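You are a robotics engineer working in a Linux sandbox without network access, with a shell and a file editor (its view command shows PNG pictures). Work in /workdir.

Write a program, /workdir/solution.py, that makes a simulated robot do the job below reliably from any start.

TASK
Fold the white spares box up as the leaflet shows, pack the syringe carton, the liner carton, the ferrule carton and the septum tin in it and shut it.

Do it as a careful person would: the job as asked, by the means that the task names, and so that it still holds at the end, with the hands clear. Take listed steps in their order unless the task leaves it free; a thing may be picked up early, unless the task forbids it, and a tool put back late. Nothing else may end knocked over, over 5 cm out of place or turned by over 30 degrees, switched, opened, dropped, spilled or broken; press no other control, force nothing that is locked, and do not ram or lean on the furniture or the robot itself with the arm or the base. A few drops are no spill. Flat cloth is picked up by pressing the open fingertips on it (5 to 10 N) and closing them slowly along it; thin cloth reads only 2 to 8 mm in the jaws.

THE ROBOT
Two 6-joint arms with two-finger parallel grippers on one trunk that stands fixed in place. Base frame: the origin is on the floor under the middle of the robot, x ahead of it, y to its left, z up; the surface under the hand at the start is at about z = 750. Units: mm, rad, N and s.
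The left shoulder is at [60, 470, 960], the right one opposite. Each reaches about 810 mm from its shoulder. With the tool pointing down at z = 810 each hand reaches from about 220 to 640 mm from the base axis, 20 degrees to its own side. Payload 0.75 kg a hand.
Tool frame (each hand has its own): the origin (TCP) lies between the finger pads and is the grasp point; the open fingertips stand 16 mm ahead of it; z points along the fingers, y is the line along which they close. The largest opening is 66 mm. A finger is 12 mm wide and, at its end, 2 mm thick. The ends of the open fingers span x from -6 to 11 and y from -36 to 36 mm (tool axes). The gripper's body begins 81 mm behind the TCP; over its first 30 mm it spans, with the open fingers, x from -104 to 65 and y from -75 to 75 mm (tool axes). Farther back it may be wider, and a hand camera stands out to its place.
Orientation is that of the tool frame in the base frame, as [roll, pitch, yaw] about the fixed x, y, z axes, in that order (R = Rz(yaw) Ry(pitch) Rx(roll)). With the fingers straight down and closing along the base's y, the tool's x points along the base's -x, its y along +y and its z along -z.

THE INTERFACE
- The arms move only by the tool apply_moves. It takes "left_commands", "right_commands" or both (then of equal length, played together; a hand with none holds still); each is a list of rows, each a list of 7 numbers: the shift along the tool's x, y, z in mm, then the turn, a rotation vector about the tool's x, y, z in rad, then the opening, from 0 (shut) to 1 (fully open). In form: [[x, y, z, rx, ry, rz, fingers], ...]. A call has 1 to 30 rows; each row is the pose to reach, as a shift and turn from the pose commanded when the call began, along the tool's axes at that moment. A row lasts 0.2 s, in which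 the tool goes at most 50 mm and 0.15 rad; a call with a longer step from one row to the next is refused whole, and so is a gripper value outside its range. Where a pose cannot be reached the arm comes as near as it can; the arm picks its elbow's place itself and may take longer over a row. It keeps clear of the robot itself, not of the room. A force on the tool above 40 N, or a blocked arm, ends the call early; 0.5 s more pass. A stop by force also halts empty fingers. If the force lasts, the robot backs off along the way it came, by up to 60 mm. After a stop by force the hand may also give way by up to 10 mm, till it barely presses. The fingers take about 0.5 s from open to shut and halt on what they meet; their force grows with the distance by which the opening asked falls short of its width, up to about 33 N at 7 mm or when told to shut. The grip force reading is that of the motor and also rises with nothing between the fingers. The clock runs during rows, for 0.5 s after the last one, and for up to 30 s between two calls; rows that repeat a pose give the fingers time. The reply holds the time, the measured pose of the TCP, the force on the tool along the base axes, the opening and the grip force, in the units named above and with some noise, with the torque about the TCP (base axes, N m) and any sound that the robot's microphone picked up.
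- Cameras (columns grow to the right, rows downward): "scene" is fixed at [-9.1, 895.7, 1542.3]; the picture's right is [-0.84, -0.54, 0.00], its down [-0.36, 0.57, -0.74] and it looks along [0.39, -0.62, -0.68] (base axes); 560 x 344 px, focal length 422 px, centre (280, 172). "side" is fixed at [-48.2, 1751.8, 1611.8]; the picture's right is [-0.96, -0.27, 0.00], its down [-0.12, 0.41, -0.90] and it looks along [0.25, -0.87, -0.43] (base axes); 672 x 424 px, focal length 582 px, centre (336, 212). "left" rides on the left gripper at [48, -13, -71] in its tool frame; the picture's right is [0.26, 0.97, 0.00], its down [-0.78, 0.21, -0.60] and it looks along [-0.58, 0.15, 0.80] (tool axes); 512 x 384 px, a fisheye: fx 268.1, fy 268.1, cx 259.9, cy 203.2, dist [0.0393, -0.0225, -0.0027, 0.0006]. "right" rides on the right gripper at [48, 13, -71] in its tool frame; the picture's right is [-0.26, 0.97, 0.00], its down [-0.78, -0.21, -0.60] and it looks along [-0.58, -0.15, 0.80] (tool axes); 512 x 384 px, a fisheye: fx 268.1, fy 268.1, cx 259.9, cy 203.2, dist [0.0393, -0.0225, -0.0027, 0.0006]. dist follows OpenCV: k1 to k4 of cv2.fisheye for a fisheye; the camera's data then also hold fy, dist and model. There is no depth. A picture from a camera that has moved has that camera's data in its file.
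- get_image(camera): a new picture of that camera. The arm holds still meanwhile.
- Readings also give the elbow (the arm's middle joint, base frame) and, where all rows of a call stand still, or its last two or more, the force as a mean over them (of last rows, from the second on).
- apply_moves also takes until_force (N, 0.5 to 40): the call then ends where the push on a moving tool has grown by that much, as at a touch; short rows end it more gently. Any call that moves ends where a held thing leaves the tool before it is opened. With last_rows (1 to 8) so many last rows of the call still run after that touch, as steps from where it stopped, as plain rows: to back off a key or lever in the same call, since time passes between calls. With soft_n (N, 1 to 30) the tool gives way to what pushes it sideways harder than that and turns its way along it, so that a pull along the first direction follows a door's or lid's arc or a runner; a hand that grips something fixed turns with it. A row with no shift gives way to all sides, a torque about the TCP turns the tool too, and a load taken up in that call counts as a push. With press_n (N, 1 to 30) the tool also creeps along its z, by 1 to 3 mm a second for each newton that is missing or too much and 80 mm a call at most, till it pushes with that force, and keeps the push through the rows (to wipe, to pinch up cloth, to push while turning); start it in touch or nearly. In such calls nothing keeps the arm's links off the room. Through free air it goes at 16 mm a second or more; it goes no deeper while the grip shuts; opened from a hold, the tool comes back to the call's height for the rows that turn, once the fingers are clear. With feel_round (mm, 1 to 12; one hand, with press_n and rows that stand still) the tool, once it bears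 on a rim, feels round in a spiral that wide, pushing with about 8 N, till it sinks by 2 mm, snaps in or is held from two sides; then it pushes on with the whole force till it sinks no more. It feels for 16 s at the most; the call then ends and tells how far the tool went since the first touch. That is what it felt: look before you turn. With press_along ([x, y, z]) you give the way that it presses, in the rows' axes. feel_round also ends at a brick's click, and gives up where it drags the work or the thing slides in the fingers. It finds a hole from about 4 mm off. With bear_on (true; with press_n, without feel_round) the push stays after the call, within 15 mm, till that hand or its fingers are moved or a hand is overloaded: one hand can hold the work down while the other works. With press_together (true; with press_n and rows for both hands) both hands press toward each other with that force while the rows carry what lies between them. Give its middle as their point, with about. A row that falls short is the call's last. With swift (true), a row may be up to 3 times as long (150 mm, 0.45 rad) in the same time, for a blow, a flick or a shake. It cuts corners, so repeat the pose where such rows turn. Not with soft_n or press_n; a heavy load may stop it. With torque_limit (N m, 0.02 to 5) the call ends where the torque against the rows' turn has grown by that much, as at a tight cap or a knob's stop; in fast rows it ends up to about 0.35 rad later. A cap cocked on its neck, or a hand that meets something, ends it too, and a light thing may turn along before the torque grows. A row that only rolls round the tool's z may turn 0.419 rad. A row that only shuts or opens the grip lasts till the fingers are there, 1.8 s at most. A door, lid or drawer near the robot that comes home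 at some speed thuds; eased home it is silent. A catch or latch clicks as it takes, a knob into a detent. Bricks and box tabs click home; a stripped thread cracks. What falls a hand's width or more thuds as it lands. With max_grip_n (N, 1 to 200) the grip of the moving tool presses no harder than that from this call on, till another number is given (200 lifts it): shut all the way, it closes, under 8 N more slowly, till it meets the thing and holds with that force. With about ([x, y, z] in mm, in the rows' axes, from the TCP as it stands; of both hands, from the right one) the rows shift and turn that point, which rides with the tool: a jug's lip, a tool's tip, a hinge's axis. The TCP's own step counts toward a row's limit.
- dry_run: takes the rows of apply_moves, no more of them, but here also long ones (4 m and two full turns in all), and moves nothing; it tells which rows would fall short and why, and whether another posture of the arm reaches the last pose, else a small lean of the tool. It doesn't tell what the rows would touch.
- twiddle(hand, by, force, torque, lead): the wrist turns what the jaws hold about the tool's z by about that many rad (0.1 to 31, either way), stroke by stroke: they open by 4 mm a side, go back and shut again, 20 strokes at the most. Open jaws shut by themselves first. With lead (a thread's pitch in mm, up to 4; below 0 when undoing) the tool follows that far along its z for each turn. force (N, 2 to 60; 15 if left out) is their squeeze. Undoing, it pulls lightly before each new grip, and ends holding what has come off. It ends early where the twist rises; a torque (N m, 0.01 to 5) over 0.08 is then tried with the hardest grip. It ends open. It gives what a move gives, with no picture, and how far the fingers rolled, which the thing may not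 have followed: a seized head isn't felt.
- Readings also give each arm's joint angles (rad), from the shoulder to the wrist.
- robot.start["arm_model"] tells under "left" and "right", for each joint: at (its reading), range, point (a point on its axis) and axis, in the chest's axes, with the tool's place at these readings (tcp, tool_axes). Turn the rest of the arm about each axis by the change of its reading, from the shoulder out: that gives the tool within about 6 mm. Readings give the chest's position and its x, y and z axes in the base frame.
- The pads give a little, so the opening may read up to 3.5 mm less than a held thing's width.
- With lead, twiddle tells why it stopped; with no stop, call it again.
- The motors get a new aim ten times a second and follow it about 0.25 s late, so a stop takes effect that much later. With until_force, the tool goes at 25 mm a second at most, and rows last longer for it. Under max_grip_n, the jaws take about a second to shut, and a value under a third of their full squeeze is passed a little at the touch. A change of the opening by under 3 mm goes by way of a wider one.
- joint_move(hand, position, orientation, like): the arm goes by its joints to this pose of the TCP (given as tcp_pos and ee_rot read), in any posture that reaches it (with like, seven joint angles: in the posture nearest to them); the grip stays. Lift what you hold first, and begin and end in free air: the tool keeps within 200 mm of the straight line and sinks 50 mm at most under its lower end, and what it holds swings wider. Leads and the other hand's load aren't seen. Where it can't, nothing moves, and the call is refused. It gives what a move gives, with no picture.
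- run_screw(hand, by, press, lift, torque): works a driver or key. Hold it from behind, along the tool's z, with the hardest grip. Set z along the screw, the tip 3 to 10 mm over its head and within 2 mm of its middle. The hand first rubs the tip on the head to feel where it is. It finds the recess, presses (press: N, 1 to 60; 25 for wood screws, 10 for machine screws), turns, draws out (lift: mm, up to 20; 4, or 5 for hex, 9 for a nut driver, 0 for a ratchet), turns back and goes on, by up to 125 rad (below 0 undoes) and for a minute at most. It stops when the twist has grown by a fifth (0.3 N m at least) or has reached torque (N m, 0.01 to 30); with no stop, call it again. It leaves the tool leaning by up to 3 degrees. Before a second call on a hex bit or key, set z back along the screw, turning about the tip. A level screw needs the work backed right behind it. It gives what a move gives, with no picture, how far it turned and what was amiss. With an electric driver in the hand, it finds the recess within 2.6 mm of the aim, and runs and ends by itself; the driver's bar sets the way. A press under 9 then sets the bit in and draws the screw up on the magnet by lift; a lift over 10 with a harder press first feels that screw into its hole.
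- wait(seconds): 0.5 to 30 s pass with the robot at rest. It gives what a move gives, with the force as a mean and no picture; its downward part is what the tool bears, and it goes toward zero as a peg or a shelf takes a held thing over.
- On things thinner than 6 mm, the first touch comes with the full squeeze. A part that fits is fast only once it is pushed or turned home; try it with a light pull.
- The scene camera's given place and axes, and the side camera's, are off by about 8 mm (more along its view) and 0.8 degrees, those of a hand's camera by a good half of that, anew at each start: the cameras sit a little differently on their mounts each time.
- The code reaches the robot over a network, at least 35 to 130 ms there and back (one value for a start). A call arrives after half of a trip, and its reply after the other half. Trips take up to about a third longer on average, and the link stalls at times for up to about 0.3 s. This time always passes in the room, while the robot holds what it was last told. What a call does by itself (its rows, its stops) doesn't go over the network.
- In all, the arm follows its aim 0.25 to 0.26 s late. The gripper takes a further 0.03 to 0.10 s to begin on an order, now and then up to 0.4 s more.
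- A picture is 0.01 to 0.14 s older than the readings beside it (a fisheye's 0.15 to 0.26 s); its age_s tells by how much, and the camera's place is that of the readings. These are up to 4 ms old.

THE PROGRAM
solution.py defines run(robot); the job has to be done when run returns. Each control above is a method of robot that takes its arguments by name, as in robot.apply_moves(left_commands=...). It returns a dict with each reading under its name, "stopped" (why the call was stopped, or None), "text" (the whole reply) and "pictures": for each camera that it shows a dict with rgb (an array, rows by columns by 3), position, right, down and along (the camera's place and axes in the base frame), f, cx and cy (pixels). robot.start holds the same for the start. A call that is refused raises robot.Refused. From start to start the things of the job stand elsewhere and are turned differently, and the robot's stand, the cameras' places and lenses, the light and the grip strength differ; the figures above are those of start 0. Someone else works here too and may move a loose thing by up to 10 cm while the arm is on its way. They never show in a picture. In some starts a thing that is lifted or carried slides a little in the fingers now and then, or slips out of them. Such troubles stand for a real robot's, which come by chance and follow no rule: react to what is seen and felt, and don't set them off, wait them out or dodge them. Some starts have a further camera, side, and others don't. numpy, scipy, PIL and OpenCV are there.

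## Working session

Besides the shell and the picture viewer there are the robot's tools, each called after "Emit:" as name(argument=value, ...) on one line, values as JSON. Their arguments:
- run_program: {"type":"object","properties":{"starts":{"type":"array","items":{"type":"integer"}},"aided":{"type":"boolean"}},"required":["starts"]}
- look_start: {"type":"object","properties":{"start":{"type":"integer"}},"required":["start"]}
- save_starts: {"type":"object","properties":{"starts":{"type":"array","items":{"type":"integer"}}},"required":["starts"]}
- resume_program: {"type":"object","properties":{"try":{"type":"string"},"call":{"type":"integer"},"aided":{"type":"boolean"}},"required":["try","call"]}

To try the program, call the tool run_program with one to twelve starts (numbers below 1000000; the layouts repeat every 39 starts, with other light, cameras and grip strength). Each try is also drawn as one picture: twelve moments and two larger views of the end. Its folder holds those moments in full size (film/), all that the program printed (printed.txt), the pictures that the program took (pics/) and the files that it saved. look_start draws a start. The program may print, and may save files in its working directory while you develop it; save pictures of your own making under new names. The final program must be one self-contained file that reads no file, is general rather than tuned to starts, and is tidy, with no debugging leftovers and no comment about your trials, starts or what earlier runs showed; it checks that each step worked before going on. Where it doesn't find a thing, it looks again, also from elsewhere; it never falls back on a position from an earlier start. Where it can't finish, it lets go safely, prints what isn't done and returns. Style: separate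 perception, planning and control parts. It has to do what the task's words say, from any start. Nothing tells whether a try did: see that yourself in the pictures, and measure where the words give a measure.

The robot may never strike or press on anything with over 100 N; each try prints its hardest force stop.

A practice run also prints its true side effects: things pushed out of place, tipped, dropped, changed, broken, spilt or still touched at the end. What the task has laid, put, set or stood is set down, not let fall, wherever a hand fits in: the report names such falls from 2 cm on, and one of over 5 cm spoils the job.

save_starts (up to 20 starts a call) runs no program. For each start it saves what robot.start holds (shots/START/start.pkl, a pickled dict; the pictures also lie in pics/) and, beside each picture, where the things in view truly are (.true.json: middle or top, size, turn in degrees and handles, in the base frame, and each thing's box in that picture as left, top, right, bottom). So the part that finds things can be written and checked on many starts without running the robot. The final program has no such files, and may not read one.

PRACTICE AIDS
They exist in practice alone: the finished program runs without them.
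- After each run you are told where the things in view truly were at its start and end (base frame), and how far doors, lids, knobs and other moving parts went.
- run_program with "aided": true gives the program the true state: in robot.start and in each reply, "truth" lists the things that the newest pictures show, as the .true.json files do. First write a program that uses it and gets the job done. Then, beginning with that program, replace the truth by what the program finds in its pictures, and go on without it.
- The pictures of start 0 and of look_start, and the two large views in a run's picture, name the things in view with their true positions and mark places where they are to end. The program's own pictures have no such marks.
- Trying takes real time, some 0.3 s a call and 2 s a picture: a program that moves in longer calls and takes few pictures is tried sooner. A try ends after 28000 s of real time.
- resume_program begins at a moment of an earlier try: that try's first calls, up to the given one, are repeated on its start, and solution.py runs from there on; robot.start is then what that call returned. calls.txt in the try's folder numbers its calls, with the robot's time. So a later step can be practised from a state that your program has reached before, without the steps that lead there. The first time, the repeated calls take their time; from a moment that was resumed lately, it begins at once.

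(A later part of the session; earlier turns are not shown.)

Emit:
run_program(starts=[0], aided=true)

```text
start 0: the program ran to its end; ended at 43 s after 29 calls; force stops 0; side effects: none; picture: runs/014_start0/film.png
truly, at the start (base frame, mm): white spares box middle [412.0, 257.0, 751.0], turned 0.0 degrees; syringe carton middle [466.0, -183.0, 764.0], turned -121.0 degrees; white spares box inside top [412.0, 259.0, 753.0], turned 0.0 degrees; liner carton middle [404.0, -131.0, 763.0], turned -126.0 degrees; ferrule carton middle [351.0, -59.0, 763.0], turned -119.0 degrees; septum tin middle [304.0, -132.0, 764.0], turned -123.0 degrees; grey picking tray middle [392.0, -135.0, 756.0], turned -123.0 degrees; white spares box left side middle [294.0, 257.0, 751.0], turned to 0.0 degrees (shut 90.0, open 0.0); white spares box front wall middle [413.0, 149.0, 751.0], turned to -0.0 degrees (shut 90.0, open 0.0); white spares box left front ear middle [295.0, 149.0, 751.0], turned to -0.0 degrees (shut 90.0, open 0.0); white spares box wall top middle [413.0, 119.0, 751.0], turned to -0.0 degrees (shut 90.0, open 0.0); white spares box inner wall middle [413.0, 90.0, 751.0], turned to -0.0 degrees (shut 90.0, open 0.0); white spares box back wall middle [412.0, 366.0, 751.0], turned to -0.0 degrees (shut 90.0, open 0.0); white spares box left back ear middle [294.0, 364.0, 751.0], turned to 0.0 degrees (shut 90.0, open 0.0); headspace cap middle [605.0, -64.0, 821.0], turned -90.0 degrees; white spares box right side middle [530.0, 258.0, 751.0], turned to 0.0 degrees (shut 90.0, open 0.0)
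truly, at the end (base frame, mm): white spares box middle [412.0, 260.0, 752.0], turned 1.0 degrees; syringe carton middle [466.0, -183.0, 764.0], turned -121.0 degrees; white spares box inside top [412.0, 262.0, 753.0], turned 1.0 degrees; liner carton middle [404.0, -131.0, 763.0], turned -126.0 degrees; ferrule carton middle [351.0, -59.0, 763.0], turned -119.0 degrees; septum tin middle [304.0, -132.0, 764.0], turned -123.0 degrees; white spares box left lid wing middle [300.0, 472.0, 752.0], turned to 1.1 degrees (shut 90.0, open 0.0); white spares box left back ear middle [292.0, 365.0, 752.0], turned to 0.1 degrees (shut 90.0, open 0.0); white spares box lid middle [407.0, 471.0, 751.0], turned to 0.1 degrees (shut 90.0, open 0.0); white spares box lid flap middle [405.0, 570.0, 752.0], turned to 0.2 degrees (shut 90.0, open 0.0); white spares box back wall middle [409.0, 368.0, 752.0], turned to -0.1 degrees (shut 90.0, open 0.0); grey picking tray middle [392.0, -135.0, 756.0], turned -123.0 degrees; white spares box left side middle [294.0, 257.0, 752.0], turned to 0.1 degrees (shut 90.0, open 0.0); white spares box right lid wing middle [514.0, 477.0, 752.0], turned to 0.0 degrees (shut 90.0, open 0.0); white spares box inner wall middle [416.0, 93.0, 752.0], turned to -0.0 degrees (shut 90.0, open 0.0); white spares box right back ear middle [527.0, 370.0, 752.0], turned to 0.0 degrees (shut 90.0, open 0.0)
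truly, parts that move: white spares box left side turns from 90 (shut) to 0 (open) degrees: 0 at the start, 0 to 0.1 on the way, 0.1 at the end; white spares box front wall turns from 90 (shut) to 0 (open) degrees: -0 at the start, -0 to -0 on the way, -0 at the end; white spares box left front ear turns from 90 (shut) to 0 (open) degrees: -0 at the start, -0 to -0 on the way, -0 at the end; white spares box wall top turns from 90 (shut) to 0 (open) degrees: -0 at the start, -0 to -0 on the way, -0 at the end; white spares box inner wall turns from 90 (shut) to 0 (open) degrees: -0 at the start, -0 to -0 on the way, -0 at the end; white spares box back wall turns from 90 (shut) to 0 (open) degrees: -0 at the start, -0.1 to -0 on the way, -0.1 at the end; white spares box left back ear turns from 90 (shut) to 0 (open) degrees: 0 at the start, 0 to 0.1 on the way, 0.1 at the end; white spares box right side turns from 90 (shut) to 0 (open) degrees: 0 at the start, 0 to 0 on the way, -0 at the end
```

```bash
cd /workdir && sed -n '9,$p' runs/014_start0/more.txt | cut -c1-300
```

```text
wing_l 4 -1 10 0 [0d w54.3 g0 z-0.3,1.0 F23] [0d w52.0 g9 z-0.4,1.2 F24] [4d w51.8 g9 z2.7,1.0 F24] [1d w31.3 g1 z5.5,1.7 F9] [1d w16.6 g0 z6.5,2.3 F11] [1d w0.2 g12 z9.2,9.1 F12] [1d w0.2 g12 z14.2,14.1 F13]
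    rest [412, 260, 752] y1 t0 wing_l=1
flap 4 -1 14 0 the left arm cannot reach [383. 551. 852.]
TROUBLE the left arm cannot reach [383. 551. 884.]
```

```bash
cd /workdir && ls && wc -l src/* exp/* && cat src/a_geom.py src/b_kin.py src/c_model.py
```

```text
__pycache__
an1.py
an2.py
an3.py
an4.py
an5.py
an6.py
cal.pkl
dev.py
exp
fit0.py
geo.py
lay.py
mk
mock.py
ortho.py
pics
runs
shots
show
solution.py
src
start0
summ.py
t1.py
t2.py
v
  137 src/a_geom.py
   79 src/b_kin.py
   77 src/c_model.py
  382 src/d_see.py
  149 src/e_arm.py
   53 src/z_dev.py
   41 exp/e1.py
   17 exp/e2.py
   19 exp/e3.py
   53 exp/e4.py
   90 exp/e5.py
   43 exp/e6.py
   35 exp/e7.py
 1175 total
import numpy as np
import cv2
from scipy import ndimage
from scipy.optimize import least_squares
from scipy.spatial.transform import Rotation

# =====================================================================================
# Geometry: poses are 4 x 4 matrices, lengths are in mm, angles in degrees unless noted
# =====================================================================================

X, Y, Z = np.eye(3)


def vec(*v):
    return np.array(v, float)


def unit(v):
    v = np.asarray(v, float)
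    return v / np.linalg.norm(v)


def sin(deg):
    return np.sin(np.radians(deg))


def cos(deg):
    return np.cos(np.radians(deg))


def rot(axis, deg):
    return Rotation.from_rotvec(unit(axis) * np.radians(deg)).as_matrix()


def pose(R=None, p=(0, 0, 0)):
    T = np.eye(4)
    if R is not None:
        T[:3, :3] = R
    T[:3, 3] = p
    return T


def inv(T):
    return pose(T[:3, :3].T, -T[:3, :3].T @ T[:3, 3])


def apply(T, pts):
    return np.asarray(pts, float) @ T[:3, :3].T + T[:3, 3]


def turn_about(point, axis, deg):
    R = rot(axis, deg)
    return pose(R, np.asarray(point, float) - R @ point)


def to_six(T):
    """Shift (mm) and rotation vector (rad) of a pose."""
    return np.r_[T[:3, 3], Rotation.from_matrix(T[:3, :3]).as_rotvec()]


def from_six(v):
    return pose(Rotation.from_rotvec(v[3:6]).as_matrix(), v[:3])


def blend(A, B, t):
    """The pose that lies the share t of the way from A to B."""
    return A @ from_six(t * to_six(inv(A) @ B))


def flat_pose(x, y, z, yaw):
    return pose(rot(Z, yaw), (x, y, z))


def yaw_of(T):
    return np.degrees(np.arctan2(T[1, 0], T[0, 0]))


def wrap(deg, period=360.0):
    return (deg + period / 2) % period - period / 2


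class View:
    """A picture with its lens and the pose of its camera (axes: right, down, along)."""

    def __init__(self, picture):
        self.rgb = np.asarray(picture["rgb"])
        self.height, self.width = self.rgb.shape[:2]
        axes = np.c_[picture["right"], picture["down"], picture["along"]]
        self.T = pose(Rotation.from_matrix(axes).as_matrix(), picture["position"])
        self.f = vec(picture["f"], picture.get("fy", picture["f"]))
        self.c = vec(picture["cx"], picture["cy"])
        self.fisheye = picture.get("model") == "fisheye"
        self.dist = np.asarray(picture.get("dist", np.zeros(5)), float)

    def _radius(self, theta):
        t2, k = theta * theta, self.dist
        return theta * (1 + t2 * (k[0] + t2 * (k[1] + t2 * (k[2] + t2 * k[3]))))

    def pixels(self, pts):
        """Pixels of points given in the camera's frame."""
        pts = np.asarray(pts, float)
        if self.fisheye:
            r = np.hypot(pts[..., 0], pts[..., 1]) + 1e-9
            theta = np.arctan2(r, pts[..., 2])
            scale = np.where(theta < 1.35, self._radius(theta), 10.0) / r
            return pts[..., :2] * scale[..., None] * self.f + self.c
        xy = pts[..., :2] / np.maximum(pts[..., 2:], 1e-3)
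        return xy * self.f + self.c

    def project(self, pts, T=None):
        return self.pixels(apply(inv(self.T if T is None else T), pts))

    def rays(self, px):
        """Unit rays of pixels in the camera's frame."""
        xy = (np.asarray(px, float) - self.c) / self.f
        if self.fisheye:
            r = np.linalg.norm(xy, axis=-1) + 1e-9
            table = np.linspace(0, 1.35, 400)
            theta = np.interp(r, self._radius(table), table)
            return np.concatenate([xy * (np.sin(theta) / r)[..., None], np.cos(theta)[..., None]], -1)
        d = np.concatenate([xy, np.ones(xy.shape[:-1] + (1,))], -1)
        return d / np.linalg.norm(d, axis=-1, keepdims=True)

    def on_level(self, px, z, T=None):
        """Points at height z that the pixels look at."""
        T = self.T if T is None else T
        d = self.rays(px) @ T[:3, :3].T
        return T[:3, 3] + d * ((z - T[2, 3]) / np.minimum(d[..., 2], -1e-3))[..., None]

    def sample(self, image, px):
        px = np.asarray(px, np.float32)
        flat = px.reshape(-1, 2)
        n = len(flat)
        grid = np.zeros((-(-n // 1024) * 1024, 2), np.float32)
        grid[:n] = flat
        out = cv2.remap(image, grid.reshape(-1, 1024, 2), None, cv2.INTER_LINEAR)
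        return out.reshape((-1,) + image.shape[2:])[:n].reshape(px.shape[:-1] + image.shape[2:])


# =====================================================================================
# Kinematics of one arm
# =====================================================================================

UPPER_ARM, ELBOW_OFFSET, FOREARM, WRIST_TO_TCP = 300.0, 60.0, 300.0, 199.8
TIP = 16.0          # the fingertips' place along the tool's z
FULL_OPENING = 66.0


def _ry(a):
    c, s = np.cos(a), np.sin(a)
    return np.array([[c, 0, s], [0, 1, 0], [-s, 0, c]])


def _rz(a):
    c, s = np.cos(a), np.sin(a)
    return np.array([[c, -s, 0], [s, c, 0], [0, 0, 1]])


class Chain:
    """Six joints (rad): waist, shoulder, elbow, forearm roll, wrist pitch, wrist roll."""

    USED = [0, 1, 3, 4, 5, 6]

    def __init__(self, start, side):
        model = start["arm_model"][side]
        self.shoulder = np.add(start["chest position"], model["point"][1])
        self.limits = np.array(model["range"])[self.USED]
        mirror = np.sign(model["axis"][0][2])
        self.sign = vec(mirror, 1, 1, mirror, 1, mirror)

    def frames(self, q):
        """Elbow, wrist and the turn of every link."""
        a = q * self.sign
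        R0 = _rz(a[0])
        R1 = R0 @ _ry(a[1])
        R2 = R1 @ _ry(a[2])
        R3 = R2 @ _rz(a[3])
        R4 = R3 @ _ry(a[4])
        elbow = self.shoulder + R1 @ vec(ELBOW_OFFSET, 0, UPPER_ARM)
        return elbow, elbow + FOREARM * R2[:, 2], (R0, R1, R2, R3, R4, R4 @ _rz(a[5]))

    def forward(self, q):
        _, wrist, turns = self.frames(q)
        return pose(turns[5], wrist + WRIST_TO_TCP * turns[5][:, 2])

    def jacobian(self, q, point):
        """Speed of a point of the hand (3 rows) and of its turn (3 rows) for each joint."""
        elbow, wrist, turns = self.frames(q)
        axes = np.array([R[:, k] for R, k in zip(turns, (2, 1, 1, 2, 1, 2))]) * self.sign[:, None]
        pivots = np.array([self.shoulder, self.shoulder, elbow, wrist, wrist, wrist])
        return np.vstack([np.cross(axes, point - pivots).T, axes.T])

    def inverse(self, T, near):
        """The joints for a pose, in the posture nearest to the given one; None out of reach."""
        w = T[:3, 3] - WRIST_TO_TCP * T[:3, 2] - self.shoulder
        heading, r = np.arctan2(w[1], w[0]), np.hypot(w[0], w[1])
        upper, d = np.hypot(UPPER_ARM, ELBOW_OFFSET), np.linalg.norm(w)
        if d > upper + FOREARM - 1:
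            return None
        skew = np.arctan2(ELBOW_OFFSET, UPPER_ARM)
        shoulder = np.arctan2(r, w[2]) - np.arccos((upper**2 + d * d - FOREARM**2) / (2 * upper * d)) - skew
        elbow = np.arccos((d * d - upper**2 - FOREARM**2) / (2 * upper * FOREARM)) + skew
        M = (_rz(heading) @ _ry(shoulder + elbow)).T @ T[:3, :3]
        options = []
        for s in (1, -1):
            a = vec(heading, shoulder, elbow, np.arctan2(s * M[1, 2], s * M[0, 2]),
                    s * np.arccos(np.clip(M[2, 2], -1, 1)), np.arctan2(s * M[2, 1], -s * M[2, 0]))
            q = a * self.sign
            options.append(near + (q - near + np.pi) % (2 * np.pi) - np.pi)
        return min(options, key=lambda q: np.abs(q - near).sum())

    def margin(self, q):
        """How far (rad) the joints keep from their limits."""
        if q is None:
            return -1.0
        return float(np.min(np.minimum(q - self.limits[:, 0], self.limits[:, 1] - q)))


# =====================================================================================
# The box: panels of the blank in the floor's frame (x to its right, y to its back, z up)
# =====================================================================================

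TABLE_Z = 750.0
CARD = 2.9          # thickness of the card


class Panel:
    def __init__(self, parent, outline, hinge=None, outward=None):
        """The outline is convex; the hinge is a point of the crease, outward leads away from it."""
        self.parent = parent
        self.outline = np.array(outline, float)
        if cv2.contourArea(self.outline.astype(np.float32), True) < 0:
            self.outline = self.outline[::-1]
        sides = np.roll(self.outline, -1, 0) - self.outline
        self.normals = np.c_[sides[:, 1], -sides[:, 0]] / np.linalg.norm(sides, axis=1)[:, None]
        self.offsets = (self.normals * self.outline).sum(1)
        if parent:
            self.hinge, self.outward = vec(*hinge, CARD / 2), vec(*outward, 0)
            self.axis = np.cross(self.outward, Z)
            self.length = float((self.outline @ outward).max() - np.dot(hinge, outward))

    def outside(self, xy):
        """How far points of the panel's plane lie beyond its outline."""
        return (xy @ self.normals.T - self.offsets).max(-1)


def _blank():
    def across(*half):
        return list(half) + [(-x, y) for x, y in reversed(half)]

    panels = {"floor": Panel(None, across((91.5, -81.5), (91.5, 81.5))),
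              "front": Panel("floor", across((92.5, -134.7), (92.5, -81.5)), (0, -81.5), (0, -1)),
              "top": Panel("front", across((89, -141.5), (89, -134.7)), (0, -134.7), (0, -1)),
              "inner": Panel("top", across((85.5, -191.3), (88.5, -141.5)), (0, -141.5), (0, -1)),
              "back": Panel("floor", across((92, 81.5), (92, 135)), (0, 81.5), (0, 1)),
              "lid": Panel("back", across((87.5, 135), (87.5, 288)), (0, 135), (0, 1)),
              "flap": Panel("lid", across((83.5, 288), (71.5, 333.5)), (0, 288), (0, 1))}
    ear = [(95, 78), (142.5, 78), (142, 121.5), (133, 137.7), (95, 137.7)]
    wing = [(87.5, 142.3), (101, 146.7), (112, 156.7), (124, 173.3), (132.5, 191.7), (132.5, 265.7), (87.5, 282)]
    for s, tag in ((-1, "l"), (1, "r")):
        side = [(s * x, y) for x, y in ((91.5, -78), (144.7, -78), (144.7, 78), (91.5, 78))]
        panels["side_" + tag] = Panel("floor", side, (s * 91.5, 0), (s, 0))
        for e, end in ((-1, "f"), (1, "b")):
            panels["ear_" + tag + end] = Panel("side_" + tag, [(s * x, e * y) for x, y in ear], (s * 118, e * 78), (0, e))
        panels["wing_" + tag] = Panel("lid", [(s * x, y) for x, y in wing], (s * 87.5, 212), (s, 0))
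    return panels


PANELS = _blank()
NAMES = list(PANELS)
HINGES = NAMES[1:]


def carried_by(hinge, name):
    while name and name != hinge:
        name = PANELS[name].parent
    return name == hinge


def panel_poses(floor, angles):
    """Pose of every panel's flat coordinates, from the floor's pose and the folds' angles."""
    poses = {"floor": floor}
    for name in HINGES:
        p = PANELS[name]
        poses[name] = poses[p.parent] @ turn_about(p.hinge, p.axis, angles.get(name, 0.0))
    return poses


def finger_corners(opening, side):
    """Corners of the last 30 mm of a finger in the tool's frame; side is the sign of its y."""
    half = opening / 2
    return np.array([(x, side * (half + y), TIP) for x in (-2.2, 7.45) for y in (0, 2.4)]
                    + [(x, side * (half + y), TIP - 30) for x in (-12.75, 13.75) for y in (2.85, 14.6)])
```

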